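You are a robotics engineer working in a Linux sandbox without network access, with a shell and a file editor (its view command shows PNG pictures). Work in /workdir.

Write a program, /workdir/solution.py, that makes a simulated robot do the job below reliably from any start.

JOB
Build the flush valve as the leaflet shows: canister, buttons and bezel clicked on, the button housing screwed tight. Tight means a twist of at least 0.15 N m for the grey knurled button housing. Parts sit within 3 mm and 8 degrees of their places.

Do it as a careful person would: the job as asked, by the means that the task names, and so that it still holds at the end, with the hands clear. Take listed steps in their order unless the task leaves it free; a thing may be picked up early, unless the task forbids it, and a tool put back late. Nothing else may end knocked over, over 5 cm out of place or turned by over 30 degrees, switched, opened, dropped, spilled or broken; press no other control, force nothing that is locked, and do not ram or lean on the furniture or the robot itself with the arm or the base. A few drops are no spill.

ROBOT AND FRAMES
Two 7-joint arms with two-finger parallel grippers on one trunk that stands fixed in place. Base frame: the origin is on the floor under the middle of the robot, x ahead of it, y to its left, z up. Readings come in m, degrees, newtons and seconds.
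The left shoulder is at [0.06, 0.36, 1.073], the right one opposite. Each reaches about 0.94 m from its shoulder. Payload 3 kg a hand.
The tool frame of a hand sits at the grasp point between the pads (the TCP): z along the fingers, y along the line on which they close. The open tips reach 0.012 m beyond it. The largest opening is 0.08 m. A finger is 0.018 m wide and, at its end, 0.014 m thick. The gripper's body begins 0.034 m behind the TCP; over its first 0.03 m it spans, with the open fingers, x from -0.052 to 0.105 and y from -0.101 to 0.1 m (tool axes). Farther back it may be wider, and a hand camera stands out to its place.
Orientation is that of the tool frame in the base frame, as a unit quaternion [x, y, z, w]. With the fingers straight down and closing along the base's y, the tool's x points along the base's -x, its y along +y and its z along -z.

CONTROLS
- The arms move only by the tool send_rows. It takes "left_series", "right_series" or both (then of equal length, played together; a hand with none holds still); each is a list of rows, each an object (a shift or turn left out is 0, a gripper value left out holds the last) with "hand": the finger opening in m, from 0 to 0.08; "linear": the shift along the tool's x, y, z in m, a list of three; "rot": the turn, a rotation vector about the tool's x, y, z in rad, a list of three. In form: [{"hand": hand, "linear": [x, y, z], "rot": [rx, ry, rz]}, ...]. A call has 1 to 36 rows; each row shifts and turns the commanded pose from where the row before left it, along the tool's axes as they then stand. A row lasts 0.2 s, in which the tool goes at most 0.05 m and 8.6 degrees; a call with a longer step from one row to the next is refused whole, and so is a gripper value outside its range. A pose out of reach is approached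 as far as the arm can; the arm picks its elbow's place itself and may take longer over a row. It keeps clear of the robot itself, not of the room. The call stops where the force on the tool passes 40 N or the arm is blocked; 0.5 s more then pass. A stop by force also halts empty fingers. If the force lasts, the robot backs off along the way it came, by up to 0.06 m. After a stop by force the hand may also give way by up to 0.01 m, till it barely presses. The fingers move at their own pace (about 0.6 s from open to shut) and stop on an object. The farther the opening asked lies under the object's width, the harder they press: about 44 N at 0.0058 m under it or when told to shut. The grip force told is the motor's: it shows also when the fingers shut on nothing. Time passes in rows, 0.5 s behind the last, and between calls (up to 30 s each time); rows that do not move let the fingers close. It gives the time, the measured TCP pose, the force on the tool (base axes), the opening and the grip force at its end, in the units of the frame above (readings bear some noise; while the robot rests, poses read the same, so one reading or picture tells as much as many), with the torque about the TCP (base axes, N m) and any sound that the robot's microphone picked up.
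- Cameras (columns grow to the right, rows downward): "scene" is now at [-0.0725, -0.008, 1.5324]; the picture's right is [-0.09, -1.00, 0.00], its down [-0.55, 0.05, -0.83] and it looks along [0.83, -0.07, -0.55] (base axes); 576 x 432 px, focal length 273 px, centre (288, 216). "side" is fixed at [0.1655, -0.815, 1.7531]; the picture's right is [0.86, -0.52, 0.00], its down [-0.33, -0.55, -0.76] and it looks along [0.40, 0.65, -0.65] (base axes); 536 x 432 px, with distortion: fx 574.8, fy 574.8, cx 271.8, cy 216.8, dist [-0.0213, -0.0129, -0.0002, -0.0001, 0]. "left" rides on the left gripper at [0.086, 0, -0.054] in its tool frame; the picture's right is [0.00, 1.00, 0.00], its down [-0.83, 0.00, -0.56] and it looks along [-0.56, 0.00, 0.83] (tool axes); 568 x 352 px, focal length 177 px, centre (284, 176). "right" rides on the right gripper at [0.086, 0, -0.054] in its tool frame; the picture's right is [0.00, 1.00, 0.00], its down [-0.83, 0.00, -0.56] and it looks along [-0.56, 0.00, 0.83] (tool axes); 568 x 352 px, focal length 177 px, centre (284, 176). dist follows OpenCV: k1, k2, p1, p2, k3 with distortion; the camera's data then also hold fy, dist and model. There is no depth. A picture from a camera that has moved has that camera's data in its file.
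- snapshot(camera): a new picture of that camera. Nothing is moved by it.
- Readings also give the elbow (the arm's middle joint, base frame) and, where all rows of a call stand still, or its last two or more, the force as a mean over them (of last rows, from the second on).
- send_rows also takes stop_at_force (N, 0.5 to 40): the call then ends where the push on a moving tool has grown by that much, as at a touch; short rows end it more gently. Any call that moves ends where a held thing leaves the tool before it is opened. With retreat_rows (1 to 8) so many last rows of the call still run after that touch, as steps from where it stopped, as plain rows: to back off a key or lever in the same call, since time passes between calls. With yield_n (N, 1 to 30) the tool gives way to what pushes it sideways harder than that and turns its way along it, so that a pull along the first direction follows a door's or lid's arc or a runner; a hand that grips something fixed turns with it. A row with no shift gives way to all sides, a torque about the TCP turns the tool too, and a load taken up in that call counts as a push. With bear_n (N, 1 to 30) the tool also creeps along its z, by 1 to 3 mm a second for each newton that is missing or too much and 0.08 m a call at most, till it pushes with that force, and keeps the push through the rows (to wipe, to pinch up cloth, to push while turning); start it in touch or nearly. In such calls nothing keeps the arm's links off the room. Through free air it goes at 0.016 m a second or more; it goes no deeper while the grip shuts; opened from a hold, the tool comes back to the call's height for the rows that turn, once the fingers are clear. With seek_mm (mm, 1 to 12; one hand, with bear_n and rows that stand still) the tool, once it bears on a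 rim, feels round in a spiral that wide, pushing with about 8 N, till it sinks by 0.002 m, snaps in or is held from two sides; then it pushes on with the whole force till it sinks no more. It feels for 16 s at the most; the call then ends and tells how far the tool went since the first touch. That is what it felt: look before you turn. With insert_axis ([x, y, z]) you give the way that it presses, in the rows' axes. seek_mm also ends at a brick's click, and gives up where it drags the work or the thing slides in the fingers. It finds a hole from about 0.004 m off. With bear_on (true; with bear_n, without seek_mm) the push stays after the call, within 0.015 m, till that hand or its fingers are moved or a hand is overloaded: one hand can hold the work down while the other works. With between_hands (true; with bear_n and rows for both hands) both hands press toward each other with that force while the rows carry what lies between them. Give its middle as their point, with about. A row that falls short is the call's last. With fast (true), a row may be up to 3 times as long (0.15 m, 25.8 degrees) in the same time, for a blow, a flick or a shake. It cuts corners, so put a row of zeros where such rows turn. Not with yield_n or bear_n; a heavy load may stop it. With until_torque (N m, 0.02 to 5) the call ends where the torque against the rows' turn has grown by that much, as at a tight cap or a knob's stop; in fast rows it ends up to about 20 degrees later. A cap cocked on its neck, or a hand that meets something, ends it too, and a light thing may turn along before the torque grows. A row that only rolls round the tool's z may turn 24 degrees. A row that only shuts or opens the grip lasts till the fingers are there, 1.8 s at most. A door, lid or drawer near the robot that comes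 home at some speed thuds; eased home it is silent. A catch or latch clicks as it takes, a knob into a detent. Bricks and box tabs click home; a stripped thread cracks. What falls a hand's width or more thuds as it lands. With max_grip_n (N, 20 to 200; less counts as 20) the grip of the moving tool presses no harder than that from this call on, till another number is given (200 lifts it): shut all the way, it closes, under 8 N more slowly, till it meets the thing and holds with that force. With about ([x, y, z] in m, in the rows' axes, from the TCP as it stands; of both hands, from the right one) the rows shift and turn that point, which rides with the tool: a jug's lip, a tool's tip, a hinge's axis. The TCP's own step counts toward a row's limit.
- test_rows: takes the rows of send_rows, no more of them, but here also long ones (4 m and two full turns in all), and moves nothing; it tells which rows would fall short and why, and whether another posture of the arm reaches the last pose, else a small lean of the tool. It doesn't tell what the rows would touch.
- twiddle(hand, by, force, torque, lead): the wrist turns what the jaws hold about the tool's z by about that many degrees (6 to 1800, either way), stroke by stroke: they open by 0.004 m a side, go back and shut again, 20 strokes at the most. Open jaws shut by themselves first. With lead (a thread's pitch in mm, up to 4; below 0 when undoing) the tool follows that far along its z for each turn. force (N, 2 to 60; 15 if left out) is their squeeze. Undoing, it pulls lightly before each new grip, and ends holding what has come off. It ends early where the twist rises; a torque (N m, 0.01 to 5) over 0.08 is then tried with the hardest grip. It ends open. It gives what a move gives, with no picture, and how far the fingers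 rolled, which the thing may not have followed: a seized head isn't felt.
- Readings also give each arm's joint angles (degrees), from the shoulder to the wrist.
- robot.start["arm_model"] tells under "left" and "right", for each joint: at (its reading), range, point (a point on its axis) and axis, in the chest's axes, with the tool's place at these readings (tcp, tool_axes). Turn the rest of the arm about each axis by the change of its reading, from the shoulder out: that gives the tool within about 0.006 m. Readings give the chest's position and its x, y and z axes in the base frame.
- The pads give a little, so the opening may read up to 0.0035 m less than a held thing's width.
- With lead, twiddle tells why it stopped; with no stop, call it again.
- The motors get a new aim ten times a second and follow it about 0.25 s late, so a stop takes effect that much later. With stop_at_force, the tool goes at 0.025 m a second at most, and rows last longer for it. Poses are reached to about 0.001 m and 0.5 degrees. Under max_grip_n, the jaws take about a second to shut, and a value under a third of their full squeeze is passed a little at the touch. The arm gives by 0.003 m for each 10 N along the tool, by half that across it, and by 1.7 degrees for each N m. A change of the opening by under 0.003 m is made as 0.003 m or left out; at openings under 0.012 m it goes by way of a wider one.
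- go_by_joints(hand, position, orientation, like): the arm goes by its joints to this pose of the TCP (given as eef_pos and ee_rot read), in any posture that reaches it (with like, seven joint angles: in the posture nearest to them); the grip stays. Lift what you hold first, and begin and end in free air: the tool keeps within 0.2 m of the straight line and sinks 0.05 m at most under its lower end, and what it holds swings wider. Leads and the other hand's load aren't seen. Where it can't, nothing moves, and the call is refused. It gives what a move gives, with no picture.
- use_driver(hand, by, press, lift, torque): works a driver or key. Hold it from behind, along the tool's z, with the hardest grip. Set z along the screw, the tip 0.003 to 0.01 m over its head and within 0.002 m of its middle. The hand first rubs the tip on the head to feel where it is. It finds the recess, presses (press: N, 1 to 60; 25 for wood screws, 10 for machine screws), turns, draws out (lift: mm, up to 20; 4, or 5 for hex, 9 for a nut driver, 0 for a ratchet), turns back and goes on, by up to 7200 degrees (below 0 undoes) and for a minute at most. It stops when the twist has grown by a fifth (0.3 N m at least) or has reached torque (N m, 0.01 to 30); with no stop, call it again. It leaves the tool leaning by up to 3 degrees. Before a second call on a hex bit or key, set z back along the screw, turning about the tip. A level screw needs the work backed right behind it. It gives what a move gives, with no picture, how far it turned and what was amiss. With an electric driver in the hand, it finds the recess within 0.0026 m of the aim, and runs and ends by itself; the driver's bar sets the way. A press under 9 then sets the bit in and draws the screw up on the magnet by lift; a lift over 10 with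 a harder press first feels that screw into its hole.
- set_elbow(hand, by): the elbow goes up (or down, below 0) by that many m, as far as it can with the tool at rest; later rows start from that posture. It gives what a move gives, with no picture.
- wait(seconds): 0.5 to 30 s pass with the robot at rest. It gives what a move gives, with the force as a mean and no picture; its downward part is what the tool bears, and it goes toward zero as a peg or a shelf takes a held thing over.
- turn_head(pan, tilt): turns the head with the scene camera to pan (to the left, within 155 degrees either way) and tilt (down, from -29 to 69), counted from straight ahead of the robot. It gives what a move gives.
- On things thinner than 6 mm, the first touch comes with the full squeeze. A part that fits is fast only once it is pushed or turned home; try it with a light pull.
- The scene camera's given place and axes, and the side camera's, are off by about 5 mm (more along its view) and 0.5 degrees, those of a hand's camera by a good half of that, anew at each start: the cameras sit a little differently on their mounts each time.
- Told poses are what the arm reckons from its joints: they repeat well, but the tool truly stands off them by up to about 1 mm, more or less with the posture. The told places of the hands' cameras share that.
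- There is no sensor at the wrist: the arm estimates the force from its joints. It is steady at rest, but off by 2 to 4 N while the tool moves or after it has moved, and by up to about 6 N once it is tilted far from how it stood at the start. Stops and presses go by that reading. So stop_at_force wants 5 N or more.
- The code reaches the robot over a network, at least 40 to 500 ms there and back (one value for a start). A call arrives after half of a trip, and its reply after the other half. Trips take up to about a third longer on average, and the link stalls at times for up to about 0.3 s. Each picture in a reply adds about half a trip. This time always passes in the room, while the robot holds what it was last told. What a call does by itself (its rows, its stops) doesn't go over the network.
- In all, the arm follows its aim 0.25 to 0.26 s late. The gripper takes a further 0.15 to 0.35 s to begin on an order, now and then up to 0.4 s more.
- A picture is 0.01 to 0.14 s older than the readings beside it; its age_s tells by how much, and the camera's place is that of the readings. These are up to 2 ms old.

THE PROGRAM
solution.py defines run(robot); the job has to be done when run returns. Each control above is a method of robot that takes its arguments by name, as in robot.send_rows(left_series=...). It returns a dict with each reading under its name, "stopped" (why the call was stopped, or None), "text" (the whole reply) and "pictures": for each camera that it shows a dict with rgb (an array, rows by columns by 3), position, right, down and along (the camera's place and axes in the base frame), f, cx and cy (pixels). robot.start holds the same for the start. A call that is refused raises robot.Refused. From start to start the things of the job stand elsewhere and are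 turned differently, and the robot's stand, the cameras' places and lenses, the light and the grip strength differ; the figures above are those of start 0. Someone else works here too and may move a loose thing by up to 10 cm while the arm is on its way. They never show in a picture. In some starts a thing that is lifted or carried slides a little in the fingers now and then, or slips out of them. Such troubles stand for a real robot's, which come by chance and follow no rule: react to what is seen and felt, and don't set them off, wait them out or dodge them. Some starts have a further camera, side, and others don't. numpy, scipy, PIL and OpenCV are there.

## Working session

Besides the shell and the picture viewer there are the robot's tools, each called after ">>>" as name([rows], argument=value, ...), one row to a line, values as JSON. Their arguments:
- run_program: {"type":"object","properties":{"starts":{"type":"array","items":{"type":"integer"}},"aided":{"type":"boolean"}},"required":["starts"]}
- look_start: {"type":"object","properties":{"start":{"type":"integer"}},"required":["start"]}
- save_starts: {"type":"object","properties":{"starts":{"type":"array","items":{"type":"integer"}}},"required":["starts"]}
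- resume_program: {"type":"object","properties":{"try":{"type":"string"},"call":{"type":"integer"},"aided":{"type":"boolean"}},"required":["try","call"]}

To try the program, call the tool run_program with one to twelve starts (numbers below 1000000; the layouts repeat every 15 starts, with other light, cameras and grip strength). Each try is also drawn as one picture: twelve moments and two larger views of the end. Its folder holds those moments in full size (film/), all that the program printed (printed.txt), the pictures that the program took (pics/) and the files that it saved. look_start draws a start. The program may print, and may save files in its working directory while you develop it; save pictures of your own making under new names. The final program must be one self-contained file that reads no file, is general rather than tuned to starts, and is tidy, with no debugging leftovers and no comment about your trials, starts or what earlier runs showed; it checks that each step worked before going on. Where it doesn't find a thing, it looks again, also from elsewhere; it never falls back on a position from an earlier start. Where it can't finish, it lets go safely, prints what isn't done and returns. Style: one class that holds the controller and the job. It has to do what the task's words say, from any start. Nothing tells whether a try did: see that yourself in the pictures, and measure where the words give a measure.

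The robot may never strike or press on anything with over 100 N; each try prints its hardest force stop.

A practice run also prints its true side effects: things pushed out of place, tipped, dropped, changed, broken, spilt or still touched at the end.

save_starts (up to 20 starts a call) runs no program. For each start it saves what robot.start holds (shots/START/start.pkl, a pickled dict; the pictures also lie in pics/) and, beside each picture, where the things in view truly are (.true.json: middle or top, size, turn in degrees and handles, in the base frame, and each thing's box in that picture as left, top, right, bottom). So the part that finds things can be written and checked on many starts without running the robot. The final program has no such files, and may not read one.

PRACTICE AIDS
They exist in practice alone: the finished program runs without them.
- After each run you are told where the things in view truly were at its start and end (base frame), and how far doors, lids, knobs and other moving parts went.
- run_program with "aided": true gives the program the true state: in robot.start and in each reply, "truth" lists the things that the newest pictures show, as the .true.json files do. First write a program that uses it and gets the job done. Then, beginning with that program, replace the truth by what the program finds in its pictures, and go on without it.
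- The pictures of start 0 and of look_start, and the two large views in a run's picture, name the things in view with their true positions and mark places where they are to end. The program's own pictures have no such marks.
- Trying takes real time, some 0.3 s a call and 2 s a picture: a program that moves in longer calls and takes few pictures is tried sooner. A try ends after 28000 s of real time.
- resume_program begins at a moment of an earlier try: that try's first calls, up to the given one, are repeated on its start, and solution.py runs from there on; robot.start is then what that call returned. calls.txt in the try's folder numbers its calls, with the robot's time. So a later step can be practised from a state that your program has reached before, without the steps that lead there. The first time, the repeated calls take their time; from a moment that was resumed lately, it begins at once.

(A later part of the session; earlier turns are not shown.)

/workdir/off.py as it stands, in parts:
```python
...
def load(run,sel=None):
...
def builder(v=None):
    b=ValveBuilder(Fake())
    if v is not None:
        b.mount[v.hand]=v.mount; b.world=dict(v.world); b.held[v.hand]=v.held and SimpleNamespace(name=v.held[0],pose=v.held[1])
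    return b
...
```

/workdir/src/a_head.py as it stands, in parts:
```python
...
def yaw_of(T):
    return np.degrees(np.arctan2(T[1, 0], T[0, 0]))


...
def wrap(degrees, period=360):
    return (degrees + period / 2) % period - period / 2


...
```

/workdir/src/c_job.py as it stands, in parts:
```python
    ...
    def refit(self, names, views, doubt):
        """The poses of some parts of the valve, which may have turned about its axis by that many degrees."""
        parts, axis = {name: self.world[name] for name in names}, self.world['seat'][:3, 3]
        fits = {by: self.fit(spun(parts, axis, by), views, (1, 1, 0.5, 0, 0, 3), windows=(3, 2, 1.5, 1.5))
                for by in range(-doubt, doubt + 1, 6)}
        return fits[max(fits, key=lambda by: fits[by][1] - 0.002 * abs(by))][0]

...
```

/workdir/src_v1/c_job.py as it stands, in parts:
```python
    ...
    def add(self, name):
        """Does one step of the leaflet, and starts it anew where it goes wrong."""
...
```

```bash
cd /workdir && cat src/x6.py src/x5.py; ls runs | tail -20; cat runs/026_start148/log.txt | cut -c1-260 | tail -70
```

```text
def run(robot):
    b=Dev(robot); rng=np.random.default_rng(1); out=[]
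    for hand in HANDS: b.park(hand)
    for i in range(500):
        hand=HANDS[i%2]
        p=np.array([rng.uniform(.58,.9),SENSE[hand]*rng.uniform(-.1,.3),rng.uniform(.76,.96)])
        lean=rng.uniform(0,85); d=bearing(hand,p)+rng.uniform(-130,130)
        R=turn(np.cross(yawed(d)[:,0],UP)*np.radians(lean))@hand_axes(rng.uniform(0,360))
        T=pose(p,R)
        if spare_reach(hand,T)<-0.01: continue
        P=[b.aim[hand]]+b.path(hand,b.aim[hand],T,0.04)
        if len(P)>37: P=[P[int(round(k))] for k in np.linspace(0,len(P)-1,37)]
        rows=[]
        for A,B in zip(P,P[1:]):
            C=invert(A)@B; rows.append({'linear':C[:3,3].tolist(),'rot':Rotation.from_matrix(C[:3,:3]).as_rotvec().tolist()})
        try: r=robot.test_rows(**{hand+'_series':rows})
        except robot.Refused as e: r={'text':'REFUSED '+str(e)}
        out.append((hand,T,len(rows),{k:v for k,v in r.items() if k!='pictures'}))
    pickle.dump(out,open('tests.pkl','wb')); print(len(out))
def run(robot):
    b=Dev(robot)
    try:
        b.survey(list(STEPS))
        for h in HANDS: M=b.mount[h]; b.log('mount',h,(M[:3,3]-CAMERA_PLACE)*1000,np.degrees(Rotation.from_matrix(M[:3,:3]@CAMERA_AXES.T).as_rotvec()))
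        b.log('leaflet',ps(b.leaflet)); b.log('err',*['%s %.1f'%(n[:4],1000*np.linalg.norm((T-b.truth[n])[:3,3])) for n,T in b.world.items() if n in b.truth])
    except Exception:
        b.log(traceback.format_exc()); print(traceback.format_exc()[-300:])
    b.dump()
020_start133
020_start134
020_start136
020_start139
020_start140
021_start1
022_start141
022_start142
022_start143
022_start144
022_start145
022_start146
022_start147
022_start148
023_start148
024_start147
025_start147
026_start148
027_start147
028_start147
[301 576s] yaws 8 seat -62 canister -140 brace -63 housing -21 H-C 119 C-S -78 B-S -1
[310 591s]     fit ['seat', 'washer', 'tube', 'float', 'ring', 'canister', 'pipe', 'brace', 'housing']  3 d [-0.13 -0.03 -0.07] r [-0.    0.    0.02] share 0.67
[310 591s]     fit ['housing']  3 d [ 0.38 -0.   -0.35] r [-0.   -0.    0.57] share 0.64
[310 591s]     fit ['housing']  3 d [ 0.25  0.06 -0.33] r [-0.   -0.    3.78] share 0.73
[310 591s]     fit ['housing']  3 d [ 0.2   0.26 -0.39] r [ 0.   -0.    0.75] share 0.82
[310 591s]     fit ['housing']  3 d [ 0.07  0.43 -0.4 ] r [ 0.   -0.   -2.28] share 0.78
[310 591s]     fit ['housing']  3 d [-0.06  0.5  -0.34] r [ 0.   -0.   -2.25] share 0.64
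[313 596s]    settle [ 0.02  0.05 -0.12]
[314 598s] grip 47.300000000000004 41.0 [-0.7, 0.6, -1.3]
[314 598s] truth housing [715.  21. 871.] yaw -21.0 tilt 0.0; canister [715.  21. 776.] yaw -140.0 tilt 0.0; seat [716.   21.2 740. ] yaw -62.0 tilt 0.0;
[315 599s] twist 4 [ 0.   0.  -0.3] roll 97 turned 714 [-4.0, 2.1, 27.2] [0.19, 0.27, 0.07]
[315 599s] yaws 28 seat -62 canister -140 brace -63 housing -25 H-C 115 C-S -78 B-S -1
[316 601s] twist 4 [ 0.1  0.  -0.1] roll 93 turned 718 [-5.3, 3.7, 28.1] [0.17, 0.11, 0.03]
[316 601s] yaws 28 seat -62 canister -140 brace -63 housing -29 H-C 111 C-S -78 B-S -1
[317 602s] twist 4 [-0.2  0.1 -0.1] roll 89 turned 722 [-0.8, 2.3, 27.6] [0.22, 0.17, 0.13]
[317 602s] yaws 28 seat -62 canister -140 brace -63 housing -33 H-C 107 C-S -78 B-S -1
[318 604s] twist 4 [ 0.1  0.  -0.2] roll 85 turned 726 [-1.1, 0.5, 26.6] [0.16, 0.11, 0.04]
[318 604s] yaws 28 seat -62 canister -140 brace -63 housing -37 H-C 103 C-S -78 B-S -1
[319 605s] twist 4 [ 0.1  0.1 -0.2] roll 81 turned 730 [-1.4, 0.4, 27.3] [0.29, 0.13, 0.04]
[319 605s] yaws 28 seat -62 canister -140 brace -63 housing -41 H-C 99 C-S -78 B-S -1
[320 607s] twist 4 [ 0.  -0.1 -0.3] roll 77 turned 734 [-2.4, 0.7, 27.4] [0.35, -0.17, 0.01]
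[320 607s] yaws 28 seat -62 canister -140 brace -63 housing -45 H-C 95 C-S -78 B-S -1
[321 608s] twist 2 [-0.1  0.  -0.2] roll 74 turned 737 [-1.7, 2.4, 29.2] [0.13, 0.08, -0.02]
[321 608s] yaws 28 seat -62 canister -140 brace -63 housing -48 H-C 92 C-S -78 B-S -1
[322 610s] twist 2 [ 0.  -0.1 -0.2] roll 72 turned 739 [-2.6, 1.5, 28.1] [-0.04, -0.1, 0.15]
[322 610s] yaws 28 seat -62 canister -140 brace -63 housing -50 H-C 90 C-S -78 B-S -1
[323 611s] twist 2 [ 0.1  0.1 -0.2] roll 69 turned 741 [-2.4, 1.1, 29.2] [0.13, 0.06, 0.16]
[323 611s] yaws 28 seat -62 canister -141 brace -64 housing -52 H-C 89 C-S -79 B-S -2
[324 613s] twist 2 [-0.2  0.  -0.2] roll 67 turned 744 [1.3, -0.1, 26.8] [0.18, -0.02, 0.16]
[324 613s] yaws 28 seat -62 canister -142 brace -65 housing -55 H-C 87 C-S -80 B-S -3
[325 614s] twist 2 [ 0.1  0.2 -0.7] roll 64 turned 746 [1.6, 0.8, 28.1] [0.13, 0.06, 0.22]
[325 614s] yaws 28 seat -62 canister -143 brace -67 housing -56 H-C 87 C-S -81 B-S -5
[326 616s] twist 2 [ 0.1 -0.1 -0.4] roll 62 turned 749 [-1.9, 1.0, 28.5] [0.17, 0.02, 0.16]
[326 616s] yaws 28 seat -62 canister -145 brace -68 housing -58 H-C 87 C-S -83 B-S -6
[327 617s] twist 2 [0.2 0.1 0. ] roll 60 turned 751 [-1.4, 1.5, 28.2] [0.36, 0.17, 0.24]
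[327 617s] yaws 28 seat -62 canister -146 brace -70 housing -61 H-C 85 C-S -84 B-S -8
[328 618s] twist 2 [-0.2  0.  -0.1] roll 57 turned 753 [1.1, 0.1, 27.9] [0.46, 0.07, 0.45]
[328 618s] yaws 28 seat -63 canister -148 brace -71 housing -63 H-C 85 C-S -85 B-S -8
[329 620s] twist 2 [0. 0. 0.] roll 55 turned 755 [-0.1, -0.5, 27.6] [0.44, 0.25, 0.57]
[329 620s] yaws 28 seat -63 canister -149 brace -72 housing -65 H-C 84 C-S -86 B-S -9
[330 621s] twist 2 [-0.3 -0.1  0.1] roll 53 turned 758 [0.2, -0.6, 27.8] [0.52, 0.28, 0.73]
[330 621s] yaws 28 seat -63 canister -150 brace -73 housing -67 H-C 83 C-S -87 B-S -10
[330 621s] turned 757.8367138560775
[330 621s] truth housing [715.  21. 871.] yaw -67.0 tilt 0.0; canister [715.  21. 776.] yaw -150.0 tilt 0.0; brace [724.  -7. 861.] yaw -73.0 tilt 0.0; seat [716.2  21.4 740. ] yaw -63.0 tilt 0.0;
[332 624s] yaws unloaded seat -66 canister -151 brace -75 housing -68 H-C 83 C-S -85 B-S -9
[333 625s] twist -2 [ 0.2  0.  -0.1] roll 53 turned 756 [3.7, -1.3, 1.6] [-0.02, -0.19, 0.06]
[333 625s] yaws 2 seat -65 canister -150 brace -73 housing -66 H-C 84 C-S -85 B-S -8
[334 627s] twist -2 [ 0.6  1.1 -0.1] roll 54 turned 755 [3.6, -0.8, 2.5] [0.11, -0.15, 0.01]
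[334 627s] yaws 2 seat -63 canister -148 brace -72 housing -65 H-C 83 C-S -85 B-S -9
[335 628s] twist -2 [0.7 0.5 0. ] roll 56 turned 753 [2.2, 0.1, 1.9] [0.06, -0.26, 0.0]
[335 628s] yaws 2 seat -62 canister -147 brace -70 housing -63 H-C 84 C-S -85 B-S -8
[336 630s] twist -2 [-0.1  1.  -0.4] roll 58 turned 752 [1.7, 3.3, 2.8] [0.02, -0.13, 0.03]
[336 630s] yaws 2 seat -60 canister -145 brace -69 housing -62 H-C 83 C-S -85 B-S -9
[337 631s] twist -2 [-0.7  0.6  0.2] roll 59 turned 750 [-0.7, 2.4, 5.1] [0.21, 0.05, -0.03]
[337 631s] yaws 5 seat -59 canister -144 brace -67 housing -60 H-C 84 C-S -85 B-S -8
[338 633s] twist -2 [-0.5 -0.4 -0.1] roll 60 turned 749 [-2.3, 2.8, 4.8] [0.05, -0.1, -0.17]
[338 633s] yaws 5 seat -58 canister -143 brace -66 housing -59 H-C 84 C-S -85 B-S -8
[339 634s] twist -2 [-0.6 -0.4  0.2] roll 62 turned 747 [-1.8, 2.4, 7.2] [-0.09, 0.08, -0.05]
[339 634s] yaws 8 seat -57 canister -141 brace -64 housing -57 H-C 84 C-S -84 B-S -7
[340 636s] twist -2 [ 0.  -0.1  0. ] roll 63 turned 746 [-2.2, 2.2, 8.5] [-0.06, 0.08, -0.09]
[340 636s] yaws 8 seat -57 canister -140 brace -63 housing -56 H-C 84 C-S -83 B-S -6
[341 637s] twist -2 [0. 0. 0.] roll 65 turned 745 [-3.2, 2.6, 12.3] [0.01, 0.14, -0.03]
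[341 637s] yaws 12 seat -57 canister -139 brace -62 housing -55 H-C 84 C-S -82 B-S -5
[342 638s] twist -2 [ 0.  -0.1  0. ] roll 66 turned 743 [-1.9, 1.2, 12.0] [0.14, -0.13, -0.03]
[342 638s] yaws 12 seat -57 canister -137 brace -60 housing -53 H-C 84 C-S -80 B-S -3
[343 640s] twist -2 [-0.1  0.2  0. ] roll 68 turned 742 [-1.8, 0.2, 16.3] [0.13, 0.2, -0.07]
[343 640s] yaws 16 seat -57 canister -136 brace -59 housing -52 H-C 84 C-S -79 B-S -2
[344 642s] twist -2 [ 0.  -0.1 -0.1] roll 69 turned 740 [-0.6, 0.5, 14.6] [0.06, 0.24, -0.09]
[344 642s] yaws 16 seat -57 canister -134 brace -58 housing -50 H-C 84 C-S -77 B-S -1
[347 647s] truth housing [713.  25. 871.] yaw -50.0 tilt 0.0; canister [713.  25. 776.] yaw -134.0 tilt 0.0; brace [729.   0. 861.] yaw -57.0 tilt 0.0; seat [713.6  25.4 740. ] yaw -56.0 tilt 0.0;
```

```bash
cd /workdir && cat /tmp/f3.py; cat /tmp/f2.py; cat off.py; cat sm.py; cat runs/028_start147/log.txt | cut -c1-260
```

```text
exec(open('/workdir/off.py').read())
import sys
for d in sorted(sum([glob.glob('runs/'+a+'*') for a in sys.argv[1:]],[])):
    try: D=pickle.load(open(d+'/trace.pkl','rb'))
    except Exception: continue
    L=open(d+'/log.txt').read(); out=d[5:]
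    for tag in ('checkpoint brace','checkpoint housing','checkpoint large button','checkpoint bezel'):
        m=re.search(r'\[(\d+) \d+s\] == '+tag,L)
        if not m: continue
        tr={}
        for n,c,kw,t,x in D['trace']:
            if c!='fit' and n<=int(m.group(1)): tr.update({NAMES[e['name']]:e for e in x or [] if e['name'] in NAMES})
        if 'seat' not in tr: continue
        R=yawed(tr['seat']['yaw']); o=np.array(tr['canister']['centre'])*[1,1,0]
        rel=lambda k:(R.T@(np.array(tr[k]['centre'])-o)*1000)
        out+='\n   %-10s pipe %s t%g  brace %s yaw %+.0f t%g  hou yaw %+.0f  can yaw %+.0f'%(tag[11:],rel('pipe').round(1),tr['pipe']['tilt'],rel('brace').round(1),wrap(tr['brace']['yaw']-tr['seat']['yaw'],180),tr['brace']['tilt'],wrap(tr['housing']['yaw']-tr['seat']['yaw']),wrap(tr['canister']['yaw']-tr['seat']['yaw']))
    print(out)
exec(open('/workdir/off.py').read())
for d in sorted(glob.glob('runs/022*')):
    L=open(d+'/log.txt').read()
    n=int(re.search(r'\[(\d+) \d+s\] == checkpoint housing',L).group(1)); m=int(re.search(r'\[(\d+) \d+s\] == checkpoint screw',L).group(1))
    S=pickle.load(open(d+'/state_%d.pkl'%n,'rb')); S0=pickle.load(open(d+'/state_%d.pkl'%m,'rb'))
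    y=lambda S,k,n:yaw_of(S[k][n])
    print(d[-3:],'turned %.0f'%S['turned'],'seat turned %.0f'%wrap(y(S,'truth','seat')-y(S0,'truth','seat')),'belief-true: seat %.0f housing %.0f'%(wrap(y(S,'world','seat')-y(S,'truth','seat')),wrap(y(S,'world','housing')-y(S,'truth','housing'))),'true hou-seat %.0f'%wrap(y(S,'truth','housing')-y(S,'truth','seat')),'pos err',(S['world']['housing']-S['truth']['housing'])[:3,3]*1000)
    print('    ',' '.join('%s:%s'%(a,b) for a,b in re.findall(r'twist \d+ .*turned (\d+) \[.*?\] \[.*?, .*?, (.*?)\]',L) if int(a)>690))
"""offline helpers"""
import pickle,glob,re,sys,time,json,os
from PIL import Image
def source(extra=()):
    return ''.join(open(f).read() for f in sorted(glob.glob('/workdir/src/[a-c]_*.py')))+open('/workdir/src/dev.py').read()
exec(compile(source(),'all','exec'))
class Fake:
    def __init__(s): s.start=pickle.load(open('/workdir/shots/0/start.pkl','rb'))
def rundir(run): return run if os.path.isdir(run) else glob.glob(f'/workdir/runs/{run}')[0]
def _B(v):
    b=ValveBuilder(Fake()); b.mount[v.hand]=v.mount; return b
def load(run,sel=None):
    d=rundir(run); D=pickle.load(open(d+'/trace.pkl','rb'))
    files=sorted(f for f in glob.glob(d+'/pics/*.png') if not os.path.basename(f).startswith('000'))
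    files.sort(key=lambda f:int(os.path.basename(f).split('_')[0]))
    files=[f for f in files if 'left' in f or 'right' in f][-len(D['views']):]
    V={}
    for v,f in zip(D['views'],files):
        if sel is not None and not sel(len(V),v['n']): continue
        v=SimpleNamespace(**v); v.file=f; v.rgb=np.asarray(Image.open(f).convert('RGB')); v.image=cv2.GaussianBlur(v.rgb.astype(np.float32),(0,0),.6); v.strength=edge_strength(v.image); v.depth=_B(v).gripper_depth(v,v.opening); V[v.n]=v
    return V,D['trace']
def builder(v=None):
    b=ValveBuilder(Fake())
    if v is not None:
        b.mount[v.hand]=v.mount; b.world=dict(v.world); b.held[v.hand]=v.held and SimpleNamespace(name=v.held[0],pose=v.held[1])
    return b
def tile(b,v,things,S=320,label='',pad=24):
    uv=[b.project(v,apply(T,b.edges_of(v,n,dict(things))[0])) for n,T in things]
    allp=np.vstack([b.project(v,apply(T,hull_points(n))) for n,T in things]); allp=np.clip(allp,0,[568,352])
    mid=(allp.max(0)+allp.min(0))/2; z=S/((allp.max(0)-allp.min(0)).max()+pad)
    A=np.array([[z,0,S/2-z*mid[0]],[0,z,S/2-z*mid[1]]]); im=cv2.warpAffine(v.rgb,A,(S,S),flags=cv2.INTER_CUBIC)
    for k,U in enumerate(uv):
        for u in U: cv2.circle(im,tuple(np.round((u*z+A[:,2])*8).astype(int)),7,[(255,0,255),(0,255,255),(0,255,0)][k%3],-1,cv2.LINE_AA,3)
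    cv2.putText(im,'%s %s'%(v.n,label),(2,12),0,.45,(0,255,0)); return im
def sheet(tiles,out='/tmp/a.png',cols=5):
    tiles=list(tiles)
    while len(tiles)%cols: tiles.append(tiles[0]*0)
    Image.fromarray(np.vstack([np.hstack(tiles[i:i+cols]) for i in range(0,len(tiles),cols)])).save(out)
def mstr(M): return '%s %s'%((M[:3,3]-CAMERA_PLACE)*1000,np.degrees(Rotation.from_matrix(M[:3,:3]@CAMERA_AXES.T).as_rotvec()))
def fits(run,sel,cols=5,S=300,out='/tmp/a.png'):
    """tiles of the logged fits for which sel(call,kw) holds"""
    V,tr=load(run); tiles=[]
    for n,c,kw,_,_ in tr:
        if c=='fit' and sel(n,kw):
            for k in kw['views']:
                v=V[k]; b=builder(v); b.mount=kw['mount']; b.world=kw['world']; h=kw['held'][v.hand]; b.held[v.hand]=h and SimpleNamespace(name=h[0],pose=h[1])
                th=[(nm,v.tool@T if kw['kw'].get('in_hand') else T) for nm,T in kw['out'][0].items()]
                tiles.append(tile(b,v,th,S,label=list(kw['things'])[-1]+' %.2f'%kw['out'][1]))
    sheet(tiles,out,cols)
def crops(run,ns,box=(164,60,404,300),z=1.5,cols=4,out='/tmp/a.png'):
    V,tr=load(run); tiles=[]
    for n in ns:
        im=cv2.resize(V[n].rgb[box[1]:box[3],box[0]:box[2]],None,fx=z,fy=z,interpolation=cv2.INTER_CUBIC); cv2.putText(im,str(n),(2,12),0,.45,(0,255,0)); tiles.append(im)
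    sheet(tiles,out,cols)
"""short summary of a run's log"""
import sys,re,glob
for d in sorted(glob.glob('runs/'+sys.argv[1]+'*')):
    print('##',d); out=''
    for l in open(d+'/log.txt'):
        l=l.rstrip(); m=re.match(r'\[(\d+) (\d+)s\] +(.*)',l)
        if not m:
            if 'Trouble:' in l or 'Error' in l: out+='\n !!'+l[-120:]
            continue
        n,t,r=m.groups()
        if r.startswith('====='): out+='\n%s/%ss %s'%(n,t,r[6:].replace('pitch ','p').replace('rolls ','').replace('drop ','d'))
        elif r.startswith('entry'): out+=' '+('X' if 'True' in r else 'o')
        elif r.startswith('down'): out+=' v%s'%re.search(r'([-\d.]+) *\]',r).group(1)
        elif r.startswith('click'): out+=' click%s'%r.split()[1]
        elif r.startswith('grip'): out+=' g%.1f'%float(r.split()[1])
        elif r.startswith('turned'): out+=' '+r[:12]
        elif r.startswith('candidate'): out=out[:-4]
        elif r.startswith('fit'): out+=' '+('h' if ' H ' in r else '')+r[-3:]
        elif r.startswith('note'): out+=' <'+r[5:].replace('; the commanded pose is now the measured one','')+'>'
        elif 'heard' in r: out+=' '+re.search(r"'heard': '(.*?)'",r).group(1).upper()
    print(out[1:])
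[500 1160s]    settle [-0.79  0.05 -2.77]
[501 1162s]    settle [0.41 0.35 0.03]
[502 1164s]    settle [0.51 0.15 0.23]
[503 1166s]    settle [ 0.61 -0.05  0.73]
[503 1166s] centred [711.   19.5 926.2] [2.1, -0.3, -0.6] [0.12, 0.28, 0.07] | sea [710.  19. 740.] -127 can [712.  20. 783.] -130 bra [691.   0. 867.] -136 pip [673. -25. 825.] -7
[504 1169s] down [710.2  19.6 920.5] [1.5, -0.7, 2.9] [0.13, 0.32, 0.02] | sea [710.  19. 740.] -127 can [710.  19. 777.] -130 bra [690.  -1. 862.] -137 pip [673. -24. 825.] -7
[505 1172s]   >> stopped in row 13 (right hand): the force on the tool changed by as mu 
[505 1172s] click 34 [0.7, -0.2, 3.2]
[505 1172s] press [711.3  19.4 920.2] [0.7, -0.2, 3.2] [0.08, 0.31, -0.04] | sea [710.  19. 740.] -127 can [711.  19. 777.] -130 bra [691.  -1. 862.] -137 pip [673. -24. 825.] -7
[506 1174s]    settle [-0.5   0.11 -1.77]
[507 1177s]    settle [ 0.4   0.31 -0.57]
[508 1179s]    settle [0.9  0.11 0.13]
[509 1181s]    settle [0.5  0.01 0.03]
[509 1181s] centred [711.1  18.4 925.5] [3.2, 0.4, -1.0] [0.12, 0.35, 0.02] | sea [710.  19. 740.] -127 can [710.  18. 782.] -130 bra [690.  -2. 867.] -137 pip [673. -25. 825.] -7
[510 1183s] undragged [710.   17.8 925.2] [3.0, 1.3, -1.9] [0.03, 0.44, -0.1] | sea [710.  19. 740.] -127 can [709.  18. 782.] -121 bra [693.  -5. 867.] -127 pip [676. -28. 824.] -7
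[511 1184s]    settle [0.5  0.61 0.13]
[512 1187s]    settle [-0.3  -0.19 -0.27]
[512 1187s] centred [710.3  18.2 925.2] [2.0, 0.7, -2.3] [0.0, 0.2, 0.0] | sea [710.  19. 740.] -127 can [710.  18. 782.] -121 bra [693.  -5. 867.] -127 pip [676. -28. 824.] -7
[513 1189s] down [710.5  18.7 920.1] [1.0, -1.7, 3.2] [0.23, 0.21, -0.02] | sea [710.  19. 740.] -127 can [711.  19. 777.] -121 bra [694.  -4. 862.] -128 pip [676. -28. 824.] -7
[514 1192s]   >> stopped in row 9 (right hand): the force on the tool changed by as muc 
[514 1192s] click 30 [2.5, 0.2, 1.4]
[514 1192s] press [710.4  18.3 918.5] [2.5, 0.2, 1.4] [0.07, 0.22, -0.05] | sea [710.  19. 740.] -127 can [711.  19. 776.] -121 bra [694.  -5. 861.] -128 pip [676. -28. 824.] -7
[515 1194s]    settle [-0.3   0.51 -0.67]
[516 1197s]    settle [ 0.7  -0.39  0.03]
[517 1199s]    settle [-0.1  -0.19 -0.07]
[517 1199s] centred [710.5  18.2 945.4] [4.0, -0.3, 0.1] [0.18, 0.43, -0.01] | sea [710.  19. 740.] -127 can [711.  18. 803.] -121 bra [694.  -5. 888.] -128 pip [676. -28. 824.] -7
[518 1202s]    settle [ 0.5  -0.29  0.43]
[519 1204s]    settle [-0.3   0.11 -0.07]
[519 1204s] centred [710.3  18.5 925.4] [3.3, 1.1, -1.1] [-0.09, 0.37, 0.05] | sea [710.  19. 740.] -127 can [710.  19. 782.] -121 bra [693.  -4. 867.] -127 pip [676. -28. 824.] -7
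[520 1206s] down [710.9  19.1 919.7] [2.5, 0.5, 3.1] [0.17, 0.4, -0.07] | sea [710.  19. 740.] -127 can [710.  19. 777.] -121 bra [694.  -4. 862.] -128 pip [676. -28. 824.] -7
[521 1209s]   >> stopped in row 9 (right hand): the force on the tool changed by as muc 
[521 1209s] click 30 [0.5, 0.1, 2.2]
[521 1209s] press [711.1  19.  919.3] [0.5, 0.1, 2.2] [0.06, 0.21, -0.08] | sea [710.  19. 740.] -127 can [711.  19. 777.] -122 bra [694.  -4. 862.] -128 pip [676. -28. 824.] -7
[523 1214s] released [710.6  18.7 958.3] [2.7, -1.6, 1.0] [0.25, 0.42, -0.25] | sea [710.  19. 740.] -127 can [710.  19. 777.] -122 bra [693.  -4. 862.] -128 pip [676. -28. 824.] -7
[526 1219s]    settle [ 0.1  -0.49 -0.67]
[527 1221s]    settle [-0.3   0.51 -0.17]
[528 1224s]    settle [ 0.1  -0.29 -0.37]
[528 1224s] centred [710.7  18.1 955.1] [3.2, 0.4, 1.4] [-0.02, 0.28, -0.04] | sea [710.  19. 740.] -127 can [710.  19. 777.] -122 bra [693.  -4. 862.] -128 pip [676. -28. 824.] -7
[529 1226s]   >> stopped in row 7 (right hand): the force on the tool changed by as muc 
[529 1226s] touch [711.8  18.1 947.7] [3.1, 0.1, 2.4] [0.06, 0.47, -0.1] | sea [710.  19. 740.] -127 can [710.  19. 777.] -122 bra [693.  -4. 862.] -128 pip [676. -28. 824.] -7
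[530 1230s]   >> stopped in row 14 (right hand): the force on the tool changed by as mu {'heard': 'snap'}
[530 1230s] click 32 [2.9, -0.6, 4.4]
[530 1230s] poke [712.4  18.6 946.4] [2.9, -0.6, 4.4] [0.18, 0.31, 0.03] | sea [710.  19. 740.] -127 can [710.  19. 776.] -122 bra [693.  -4. 861.] -129 pip [676. -28. 824.] -7
[531 1232s] end [709.8  18.3 954.3] [3.1, 0.0, -0.1] [0.13, 0.33, -0.16] | sea [710.  19. 740.] -127 can [710.  19. 776.] -122 bra [693.  -4. 861.] -129 pip [676. -28. 824.] -7
```

```bash
cd /workdir && cat > /tmp/b1.py <<'EOF'
exec(open('/workdir/off.py').read())
for d in sorted(glob.glob('runs/022*'))+['runs/023_start148']:
    D=pickle.load(open(d+'/trace.pkl','rb'))
    F=[(n,kw) for n,c,kw,_,_ in D['trace'] if c=='fit' and 'housing' in kw['things'] and 'seat' in kw['things'] and 'blue rod' not in kw['things']]
    need=set(sum([kw['views'] for n,kw in F],[]))
    V,_=load(d,lambda i,n:n in need)
    seen=set(); out=d[5:]
    for n,kw in F:
        if n in seen: continue
        seen.add(n)
        views=[V[k] for k in kw['views']]; v=views[-1]; b=builder(v); b.mount=kw['mount']; b.world={**kw['world'],**kw['out'][0]}; b.built=list(kw['things'])
        t=v.truth
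        s=b.refit(['seat'],views,12)['seat']; br=b.refit(['brace'],views,12)['brace']
        out+='\n  %d n%d true B-S %.0f  est %.1f   seat err %.1f brace err %.1f'%(n,len(views),wrap(yaw_of(t['brace'])-yaw_of(t['seat']),180),wrap(yaw_of(br)-yaw_of(s),180),wrap(yaw_of(s)-yaw_of(t['seat'])),wrap(yaw_of(br)-yaw_of(t['brace']),180))
    print(out)
EOF
python /tmp/b1.py
```

```text
022_start141
  323 n2 true B-S -2  est 0.1   seat err -0.8 brace err 1.3
  339 n2 true B-S -3  est 0.5   seat err -0.8 brace err 2.7
  398 n3 true B-S -7  est -5.8   seat err 8.0 brace err 9.2
  446 n3 true B-S -7  est 0.4   seat err 2.2 brace err 9.6
  486 n3 true B-S -7  est 1.0   seat err 1.5 brace err 9.5
  546 n3 true B-S -7  est 0.6   seat err 0.9 brace err 8.5
  576 n3 true B-S -7  est 0.6   seat err 0.7 brace err 8.2
022_start142
  289 n3 true B-S 0  est 1.2   seat err 0.2 brace err 1.4
  308 n3 true B-S 0  est 0.9   seat err 0.1 brace err 1.0
  325 n3 true B-S 0  est 0.6   seat err -0.2 brace err 0.4
  370 n3 true B-S -9  est -10.3   seat err 0.7 brace err -0.5
  394 n3 true B-S -9  est -10.7   seat err 0.3 brace err -1.4
022_start143
  299 n3 true B-S 1  est 0.7   seat err 0.1 brace err -0.3
  316 n3 true B-S 1  est 0.0   seat err 0.4 brace err -0.6
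  333 n3 true B-S 0  est 0.8   seat err -0.6 brace err 0.2
  372 n3 true B-S -9  est 6.6   seat err 2.8 brace err 18.3
  398 n3 true B-S -9  est 1.0   seat err 2.0 brace err 12.0
  441 n3 true B-S -9  est -8.6   seat err -1.1 brace err -0.8
  490 n3 true B-S -9  est -8.0   seat err -1.4 brace err -0.4
022_start144
  316 n3 true B-S 1  est 1.4   seat err -0.1 brace err 0.3
  334 n3 true B-S 1  est 0.8   seat err -0.0 brace err -0.2
  376 n3 true B-S -9  est -11.2   seat err 1.8 brace err -0.5
022_start145
  275 n2 true B-S 0  est -0.2   seat err -0.4 brace err -0.6
  292 n2 true B-S -2  est -0.9   seat err -0.8 brace err 0.4
  309 n2 true B-S -2  est 6.0   seat err -0.7 brace err 7.4
  359 n3 true B-S -9  est -9.4   seat err -0.2 brace err -0.6
  382 n3 true B-S -9  est -0.0   seat err -0.8 brace err 8.2
022_start146
  271 n3 true B-S 0  est 0.0   seat err -0.3 brace err -0.3
  291 n3 true B-S 0  est -0.4   seat err -0.4 brace err -0.8
  307 n3 true B-S 0  est -0.4   seat err -0.4 brace err -0.8
  346 n3 true B-S -8  est -5.6   seat err 0.7 brace err 3.1
  384 n3 true B-S -7  est -11.6   seat err 6.5 brace err 1.9
022_start147
  302 n3 true B-S 0  est 0.3   seat err -0.5 brace err -0.2
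  320 n3 true B-S 0  est 0.5   seat err -0.6 brace err -0.0
  358 n3 true B-S -10  est 5.8   seat err -4.3 brace err 11.5
  381 n3 true B-S -10  est -6.2   seat err 1.2 brace err 5.0
022_start148
  273 n3 true B-S -2  est 5.9   seat err -0.9 brace err 7.1
  292 n3 true B-S -2  est -0.5   seat err -0.9 brace err 0.7
  308 n3 true B-S -2  est -5.7   seat err -0.8 brace err -4.5
  345 n3 true B-S -9  est -6.5   seat err -0.6 brace err 1.9
  370 n3 true B-S -9  est -5.8   seat err -0.5 brace err 2.7
023_start148
  273 n3 true B-S -1  est -0.4   seat err -0.9 brace err -0.3
  291 n3 true B-S -1  est 0.1   seat err -0.8 brace err 0.4
  308 n3 true B-S -1  est -5.9   seat err -1.1 brace err -6.0
  350 n3 true B-S -7  est 1.6   seat err 0.2 brace err 8.8
```

```bash
cd /workdir && python /tmp/f2.py; grep -h "twist" runs/023_start148/log.txt | tail -14 | cut -c1-150
```

```text
141 turned 743 seat turned -4 belief-true: seat 2 housing -1 true hou-seat 10 pos err [ 0.96 -0.37 -1.67]
     710:0.04 714:0.1 718:0.08 722:0.03 726:0.08 730:-0.02 734:0.11 736:0.16 739:0.16 741:0.36 743:0.44
142 turned 748 seat turned -4 belief-true: seat 4 housing -3 true hou-seat 8 pos err [-1.62  0.31 -0.62]
     710:-0.05 714:-0.07 718:-0.01 722:0.12 726:0.05 730:0.14 734:0.02 736:0.2 739:-0.03 741:-0.01 744:0.21 746:0.45 748:0.46
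143 turned 748 seat turned -4 belief-true: seat 4 housing -2 true hou-seat 8 pos err [-0.46 -0.66 -2.31]
     710:-0.01 714:-0.04 718:-0.09 722:0.0 726:0.11 730:0.23 734:0.18 736:0.15 739:0.22 741:0.05 744:0.17 746:0.48 748:0.55
144 turned 743 seat turned -2 belief-true: seat 2 housing -0 true hou-seat 9 pos err [-1.03  0.44 -1.2 ]
     710:-0.04 714:-0.14 718:-0.02 722:0.1 726:0.22 730:0.24 733:0.2 736:0.15 739:0.21 741:0.28 743:0.6
145 turned 762 seat turned -2 belief-true: seat 1 housing -1 true hou-seat -10 pos err [-1.44 -1.79 -0.88]
     710:-0.09 714:-0.06 718:0.0 722:-0.02 726:-0.03 730:0.02 732:0.06 735:0.1 737:0.1 740:0.09 743:-0.01 745:-0.02 747:0.15 750:0.22 752:0.17 755:0.21 757:0.2 760:0.34 762:0.57
146 turned 743 seat turned -2 belief-true: seat 1 housing -1 true hou-seat 10 pos err [-0.12  3.35 -0.59]
     710:-0.03 714:0.06 718:0.06 722:-0.01 726:0.1 730:0.22 734:0.04 736:0.16 739:0.27 741:0.32 743:0.49
147 turned 746 seat turned -3 belief-true: seat 3 housing -1 true hou-seat 7 pos err [-1.    2.16  0.04]
     710:0.07 714:0.02 718:0.03 722:0.07 726:0.02 730:0.2 734:0.17 736:0.18 739:0.14 741:0.19 744:0.33 746:0.43
148 turned 746 seat turned -1 belief-true: seat -0 housing -1 true hou-seat 6 pos err [-1.11 -0.82 -0.58]
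     710:0.07 714:-0.01 718:0.12 722:0.1 726:0.06 730:0.04 734:0.22 737:0.1 739:0.28 741:0.33 744:0.2 746:0.3
[329 618s] twist 2 [0. 0. 0.] roll 51 turned 759 [-1.9, -0.4, 27.7] [0.35, 0.16, 0.77]
[330 619s] twist -10 [ 0.  -0.1 -0.1] roll 59 turned 751 [-0.7, 1.0, 27.4] [0.26, -0.04, -0.05]
[356 671s] twist -2 [ 0.3  0.1 -0.1] roll 5 turned 748 [-5.7, 2.9, 25.5] [0.22, -0.12, 0.06]
[357 673s] twist -2 [0.2 0.  0. ] roll 7 turned 746 [-8.5, 3.6, 29.0] [0.32, -0.22, 0.03]
[358 674s] twist -2 [-0.1  0.1 -0.1] roll 10 turned 743 [-4.1, 0.1, 28.4] [0.37, -0.14, 0.1]
[359 676s] twist -2 [ 0.   0.  -0.1] roll 12 turned 741 [-3.1, -0.5, 27.3] [0.38, -0.16, 0.03]
[360 677s] twist -2 [ 0.2 -0.1 -0.2] roll 15 turned 738 [-4.1, 0.5, 28.3] [0.07, -0.15, -0.06]
[361 679s] twist -2 [-0.2  0.1 -0.2] roll 17 turned 736 [0.3, -0.4, 27.4] [0.37, -0.01, 0.02]
[362 680s] twist -2 [ 0.   0.  -0.2] roll 20 turned 733 [-0.1, 0.0, 29.1] [0.3, -0.21, 0.05]
[363 682s] twist -2 [ 0.2  0.  -0.1] roll 22 turned 731 [-3.3, 0.3, 28.8] [0.27, -0.16, -0.01]
[364 683s] twist -2 [-0.2  0.1  0. ] roll 25 turned 728 [1.3, -1.2, 26.4] [0.41, -0.06, 0.07]
[365 684s] twist -2 [ 0.  -0.1  0. ] roll 28 turned 726 [-0.1, 1.5, 28.2] [0.19, -0.28, 0.02]
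[366 686s] twist -2 [-0.1  0.  -0.1] roll 30 turned 723 [0.9, 0.4, 27.9] [0.25, 0.0, 0.01]
[367 688s] twist -2 [0.  0.1 0. ] roll 32 turned 721 [0.2, -0.4, 27.7] [0.24, -0.25, -0.01]
```

```bash
cd /workdir && cat /tmp/t7.py; grep -l "pop" runs/0[12]*/log.txt | while read f; do echo "## $f"; grep -B4 -A3 "pop" $f | grep -v "fit \[" | cut -c1-230 | tail -12; done 2>/dev/null | head -150
```

```text
import pickle,re,glob
for d in sorted(glob.glob('runs/01[679]*')+glob.glob('runs/02[02]*')):
    try: D=pickle.load(open(d+'/trace.pkl','rb'))
    except Exception: continue
    T=[x for x in D['trace'] if x[1]!='fit']; out=[]; pend=None
    def desc(x):
        n,c,kw,t,tr=x; h='left' if 'left_series' in kw else 'right'
        g=lambda k:(re.search(h+k+r': (.*)',t) or [0,''])[1]
        k='bear%g'%kw['bear_n'] if 'bear_n' in kw else 'stop%.0f'%kw['stop_at_force'] if 'stop_at_force' in kw else 'rows%s'%kw.get(h+'_series')
        return '%d %s F%s w%s'%(n,k,g('_contact_force').replace(' ',''),g('_gripper_width')[2:])
    for x in T:
        hd=(re.search('heard: (.*)',x[3]) or [0,''])[1]
        for s in hd.split(', '):
            if s=='pop': pend=x; out.append('\n   POP '+desc(x))
            elif s=='snap' and pend is not None: out.append(' -> SNAP '+desc(x)); pend=None
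    if out: print(d[5:],''.join(out))
## runs/011_start13/log.txt
[249 324s] unloaded [713.83  19.67 893.78] [-2.9, 1.5, 0.8] [0.13, -0.2, 0.05]
[254 336s] == checkpoint stroke
[255 338s]   >>  {'heard': 'pop'}
[255 338s] turn [715.1  18.9 911.1] roll 51.9 [-1.5, -1.5, 7.8] [0.12, -0.03, 0.02] 0.0475
[256 340s] turn [715.2  18.7 910.7] roll 4.0 [-2.8, 0.0, 11.7] [-0.14, -0.08, 0.01] 0.0475
[257 342s] turn [715.2  18.9 910.1] roll -44.1 [-0.4, -1.5, 6.3] [0.04, -0.22, 0.19] 0.0475
## runs/017_start105/log.txt
[270 424s] twist 100 [728.76   3.43 910.8 ] roll -100 [1.7, -0.3, 8.2] [0.15, 0.25, -0.03]
[271 427s] twist 90 [727.36   2.93 910.2 ] roll -190 [1.4, -1.5, 8.4] [0.37, 0.02, -0.27]
[273 430s]   >>  {'heard': 'snap'}
--
[434 661s]    settle [-0.04 -0.48 -0.1 ]
[435 663s]    settle [-0.2 -0.3  0.4]
[436 666s] entry False [-0.08 -0.37 31.2 ] 0.09 [-0.2, 0.0, -0.3] 54.5
[437 669s] down False [0.13 0.05 0.39] 0.29 [-1.1, 1.0, 7.1] 54.5
[438 671s]   >> stopped in row 8 (left hand): the force on the tool changed by as much {'heard': 'snap, pop'}
[438 671s] click 18.0 [ 1.43 -0.45  0.69] 0.29 [-0.3, 0.9, 3.3] 54.5
[439 673s]   >> stopped in row 8 (left hand): the force on the tool changed by as much 
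[439 673s] click 25.0 [ 1.52 -0.78 -0.71] 0.52 [0.7, -0.5, 1.0] 54.5
## runs/017_start111/log.txt
[243 394s] twist 100 [748.81  26.57 914.5 ] roll -44 [0.7, 0.9, 7.5] [-0.15, 0.27, 0.03]
[244 398s] twist 100 [750.01  26.97 913.4 ] roll -144 [1.7, 0.3, 7.9] [-0.11, 0.2, -0.02]
[245 401s] twist 46 [749.71  26.37 913.  ] roll -190 [-1.2, 0.8, 7.7] [-0.39, 0.19, 0.02]
--
[258 423s]    settle [0.14 0.02 0.01]
[259 425s] grip 47.300000000000004 36.0 [1.5, 1.7, 1.7]
[259 425s] truth housing [748.  29. 875.] yaw 34.0 tilt 0.00; canister [748.  29. 776.] yaw -119.0 tilt 0.00; seat [748.13  29.1  740.  ] yaw -110.0 tilt 0.00;
[260 429s] twist 100 [748.33  27.89 912.42] roll -0 [-0.6, 6.1, 7.0] [-0.34, 0.33, -0.02]
[261 433s]   >>  {'heard': 'pop'}
[261 433s] twist 100 [749.73  26.39 911.52] roll -100 [1.9, -0.2, 8.7] [-0.05, 0.09, 0.04]
[262 436s] twist 90 [749.03  25.09 910.72] roll -190 [3.2, -0.4, 7.6] [-0.14, 0.15, 0.03]
[264 439s]   >>  {'heard': 'snap'}
## runs/017_start114/log.txt
[279 452s] twist 100 [728.68  -0.52 910.89] roll -100 [-0.2, 2.8, 8.9] [0.23, 0.47, 0.07]
[280 456s]   >>  {'heard': 'pop'}
[280 456s] twist 90 [728.78  -0.32 909.99] roll -190 [1.7, 1.3, 8.5] [0.02, 0.37, 0.05]
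[282 458s]   >>  {'heard': 'snap'}
--
[307 504s] twist 4 [730.54   0.07 907.56] roll -130 [-2.3, 3.7, 24.4] [0.07, 0.33, 0.35]
[308 505s] twist 2 [730.54  -0.03 907.46] roll -132 [-1.2, 3.4, 25.2] [0.15, 0.57, 0.43]
[309 506s] twist 2 [731.04  -0.13 907.46] roll -134 [-3.1, 1.4, 26.0] [0.25, 0.28, 0.54]
[309 506s] turned 754.1461742536263
[310 508s]   >>  {'heard': 'pop'}
[312 511s]   >>  {'heard': 'snap'}
[314 512s] truth housing [729.  -1. 871.] yaw -131.0 tilt 0.00;
## runs/017_start118/log.txt
[229 361s] twist 100 [713.91  20.14 914.1 ] roll -93 [0.6, 0.0, 6.9] [-0.03, 0.03, 0.02]
[230 365s] twist 97 [713.41  19.54 913.5 ] roll -190 [0.8, 0.9, 8.0] [-0.42, -0.07, -0.03]
[232 368s]   >>  {'heard': 'snap'}
--
[243 386s]    settle [-0.06  0.06 -0.34]
[244 388s] grip 47.300000000000004 37.9 [-0.7, 0.0, -1.2]
[244 388s] truth housing [715.  21. 876.] yaw 131.0 tilt 0.00; canister [715.  21. 776.] yaw -134.0 tilt 0.00; seat [714.96  22.24 740.  ] yaw -62.0 tilt 0.00;
[245 392s] twist 100 [713.9   20.94 912.44] roll 0 [-2.2, 2.7, 9.2] [-0.24, 0.08, 0.07]
[246 396s]   >>  {'heard': 'pop'}
[246 396s] twist 100 [715.2   19.84 911.14] roll -100 [-1.2, 1.3, 9.0] [-0.23, 0.23, 0.09]
[247 399s] twist 90 [715.2   19.44 910.64] roll -190 [0.2, -1.1, 7.6] [-0.06, -0.17, -0.11]
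[249 402s]   >>  {'heard': 'snap'}
## runs/019_start120/log.txt
[261 443s]    settle [ 0.21 -0.55  0.48]
[262 445s]    settle [ 0.31 -0.25  0.48]
[263 447s] entry False [ 0.39 -0.29  3.78] 0.40 [0.2, -1.1, 1.8] 47.4
[264 448s] down False [ 0.89 -0.58  0.68] 0.11 [0.8, -0.9, 4.5] 47.4
[265 453s]   >>  {'heard': 'pop'}
[265 453s] twist 100 [-0.1 -0.4 -1. ] roll -56 [-0.8, -1.1, 7.4] [-0.22, 0.18, 0.0]
[266 457s] twist 100 [-0.5 -0.1 -1.9] roll -156 [-0.8, -1.2, 6.3] [-0.16, -0.14, -0.02]
[267 459s] twist 34 [-0.4 -0.5 -2.3] roll -190 [0.2, -2.8, 7.2] [0.19, 0.05, -0.03]
## runs/019_start122/log.txt
[269 498s]    settle [ 0.17 -0.02  0.59]
[270 500s] grip 47.4 39.0 [1.8, -1.3, -0.9]
[270 500s] truth housing [708.  18. 876.] yaw 132.0 tilt 0.00; canister [709.  18. 776.] yaw -83.0 tilt 0.00; seat [708.65  17.82 740.  ] yaw -81.0 tilt 0.00;
[271 504s]   >>  {'heard': 'pop'}
[271 504s] twist 100 [ 0.4 -1.  -1.1] roll -1 [1.0, -2.1, 7.8] [-0.04, 0.14, 0.08]
[272 508s] twist 100 [-0.2 -0.7 -2.1] roll -101 [-1.3, -2.1, 8.0] [0.33, -0.05, 0.09]
[273 512s] twist 89 [-0.1  0.6 -3.1] roll -190 [0.0, -0.5, 7.0] [0.16, 0.16, -0.12]
## runs/019_start123/log.txt
[243 432s]    settle [-0.15 -0.08 -0.15]
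[244 434s] entry False [-0.05 -0.08  3.85] 0.08 [-0.2, 2.2, -0.5] 47.5
[245 436s] down False [0.16 0.17 0.36] 0.14 [-1.0, 1.8, 6.6] 47.5
[246 440s] twist 100 [-0.3 -0.2 -0.8] roll -103 [-2.2, 4.5, 6.7] [-0.26, 0.17, -0.11]
[247 443s]   >>  {'heard': 'pop'}
[247 443s] twist 87 [ 0.8  0.2 -1.6] roll -190 [0.1, 1.9, 7.8] [-0.22, 0.29, -0.06]
[249 446s]   >>  {'heard': 'snap'}
## runs/019_start124/log.txt
[310 557s] down False [0.34 0.41 0.39] 0.20 [-1.4, 0.7, 5.5] 47.300000000000004
[311 561s] twist 100 [ 0.6 -0.1 -0.5] roll -43 [0.8, -1.5, 6.6] [-0.04, 0.13, 0.0]
[312 565s] twist 100 [ 0.2 -0.2 -1.4] roll -143 [-0.5, -0.8, 6.7] [-0.12, -0.15, -0.02]
--
[326 589s]    settle [ 0.39 -0.05  0.88]
[327 591s]    settle [-0.31 -0.25 -0.42]
[328 593s] grip 47.300000000000004 40.2 [0.3, -1.3, 0.4]
[328 593s] truth housing [725.   3. 875.] yaw 41.0 tilt 0.00; canister [725.   3. 776.] yaw -102.0 tilt 0.00; seat [724.12   1.67 740.  ] yaw -102.0 tilt 0.00;
[329 597s]   >>  {'heard': 'pop'}
[329 597s] twist 100 [-0.1  0.4 -0.9] roll -0 [-2.2, 0.7, 8.0] [0.26, -0.07, 0.07]
[330 601s] twist 100 [ 0.3 -0.4 -1.5] roll -100 [2.4, -0.8, 7.0] [-0.01, 0.05, -0.02]
[331 604s] twist 90 [-0.2 -0.9 -2.4] roll -190 [0.4, -2.3, 8.4] [0.11, 0.17, 0.11]
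## runs/019_start126/log.txt
[302 487s]    settle [-0.09 -0.23  0.07]
[303 489s] grip 47.300000000000004 32.7 [0.0, -1.4, 1.7]
[303 489s] truth housing [751.  21. 877.] yaw -82.0 tilt 0.00; canister [751.  21. 776.] yaw -119.0 tilt 0.00; seat [751.38  21.   740.  ] yaw -111.0 tilt 0.00;
[304 493s] twist 100 [ 0.6 -0.1 -0.4] roll -0 [-2.9, 2.2, 7.6] [-0.21, 0.0, 0.0]
[305 497s]   >>  {'heard': 'pop'}
[305 497s] twist 100 [ 0.1 -0.1 -1.4] roll -100 [0.6, -0.7, 7.8] [0.14, 0.14, 0.09]
[306 500s] twist 90 [ 0.  -0.9 -2.5] roll -190 [-1.3, -2.0, 9.3] [0.12, -0.02, 0.0]
[308 503s]   >>  {'heard': 'snap'}
## runs/019_start127/log.txt
[290 531s]    settle [-0.5   0.11  0.14]
[291 533s]    settle [-0.    0.01 -0.36]
[292 535s] grip 47.1 37.1 [-0.8, -2.4, 0.2]
[292 535s] truth housing [754.  -9. 875.] yaw 7.0 tilt 0.00; canister [754.  -9. 776.] yaw -96.0 tilt 0.00; seat [753.31  -9.06 740.  ] yaw -95.0 tilt 0.00;
[293 539s]   >>  {'heard': 'pop'}
[293 539s] twist 100 [ 0.8  0.  -0.6] roll -1 [-4.6, 0.3, 8.3] [0.11, -0.25, 0.07]
[294 543s] twist 100 [ 1.  -0.4 -1.6] roll -101 [0.2, -2.2, 8.9] [0.14, -0.06, 0.2]
[295 546s] twist 89 [ 0.3 -0.6 -2.3] roll -190 [-1.5, -4.2, 7.1] [0.19, -0.1, 0.12]
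## runs/019_start129/log.txt
[264 481s] twist 29 [ 0.1  0.2 -1.7] roll -190 [-0.3, -0.8, 7.5] [-0.02, -0.07, 0.05]
[265 482s]   >>  {'stops so far': '1, the hardest at 40 N'}
[266 484s]   >>  {'heard': 'snap', 'stops so far': '1, the hardest at 40 N'}
--
[280 508s] grip 47.300000000000004 30.2 [-0.5, -0.3, 0.0]
[280 508s] truth housing [729.   0. 875.] yaw 34.0 tilt 0.00; canister [729.   0. 776.] yaw -131.0 tilt 0.00; seat [728.44  -0.34 740.  ] yaw -129.0 tilt 0.00;
[281 512s]   >>  {'stops so far': '1, the hardest at 40 N'}
[281 512s] twist 100 [ 0.4 -0.4 -0.9] roll -0 [-2.9, 2.1, 8.4] [0.12, 0.07, -0.09]
[282 517s]   >>  {'heard': 'pop', 'stops so far': '1, the hardest at 40 N'}
[282 517s] twist 100 [ 0.  -0.4 -1.8] roll -100 [0.4, -0.5, 9.1] [0.23, 0.39, 0.14]
[283 521s]   >>  {'stops so far': '1, the hardest at 40 N'}
[283 521s] twist 90 [ 0.  -0.5 -2.4] roll -190 [1.1, -1.9, 8.8] [0.25, 0.08, 0.03]
## runs/022_start141/log.txt
[314 610s]   >>  {'heard': 'pop'}
[314 610s] twist 100 [ 0.   0.1 -1. ] roll -154 turned 200 [0.7, 2.7, 7.6] [-0.14, -0.07, 0.05]
[315 613s] twist 36 [-0.3 -0.5 -0.4] roll -190 turned 236 [2.7, 0.2, 6.9] [0.06, 0.11, -0.11]
[317 616s]   >>  {'heard': 'snap'}
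--
[632 1168s]    settle [-0.17 -0.1  -0.2 ]
[633 1170s] entry False [-0.51  0.09  2.4 ] 0.28 [-0.6, -0.5, -0.6] 22.700000000000003
[634 1171s] down  [0.47 0.64 1.3 ] 0.11 [-1.8, -0.8, 5.1] 22.700000000000003
[635 1173s]   >> stopped in row 7 (right hand): the force on the tool changed by as muc {'heard': 'snap, pop'}
[635 1173s] click 14.0 [-1.7, -0.5, -0.7]
[636 1176s]   >> stopped in row 10 (right hand): the force on the tool changed by as mu {'heard': 'snap'}
[636 1176s] click 21.0 [-1.8, -0.3, -0.3]
## runs/022_start142/log.txt
[480 921s]    settle [-0.35  0.43 -0.3 ]
[481 923s]    settle [-0.16  0.25  0.29]
[482 925s] entry False [ 0.14  0.45 31.09] 0.19 [2.4, 2.0, 0.7] 54.6
[483 929s] down  [-0.26  0.18  1.09] 0.22 [1.3, 1.9, 4.4] 54.6
[484 931s]   >> stopped in row 8 (right hand): the force on the tool changed by as muc {'heard': 'snap, pop'}
[484 931s] click 18.0 [1.6, 1.1, 1.5]
[485 934s]   >> stopped in row 10 (right hand): the force on the tool changed by as mu {'heard': 'snap'}
[485 934s] click 25.0 [2.1, -0.3, 3.3]
```

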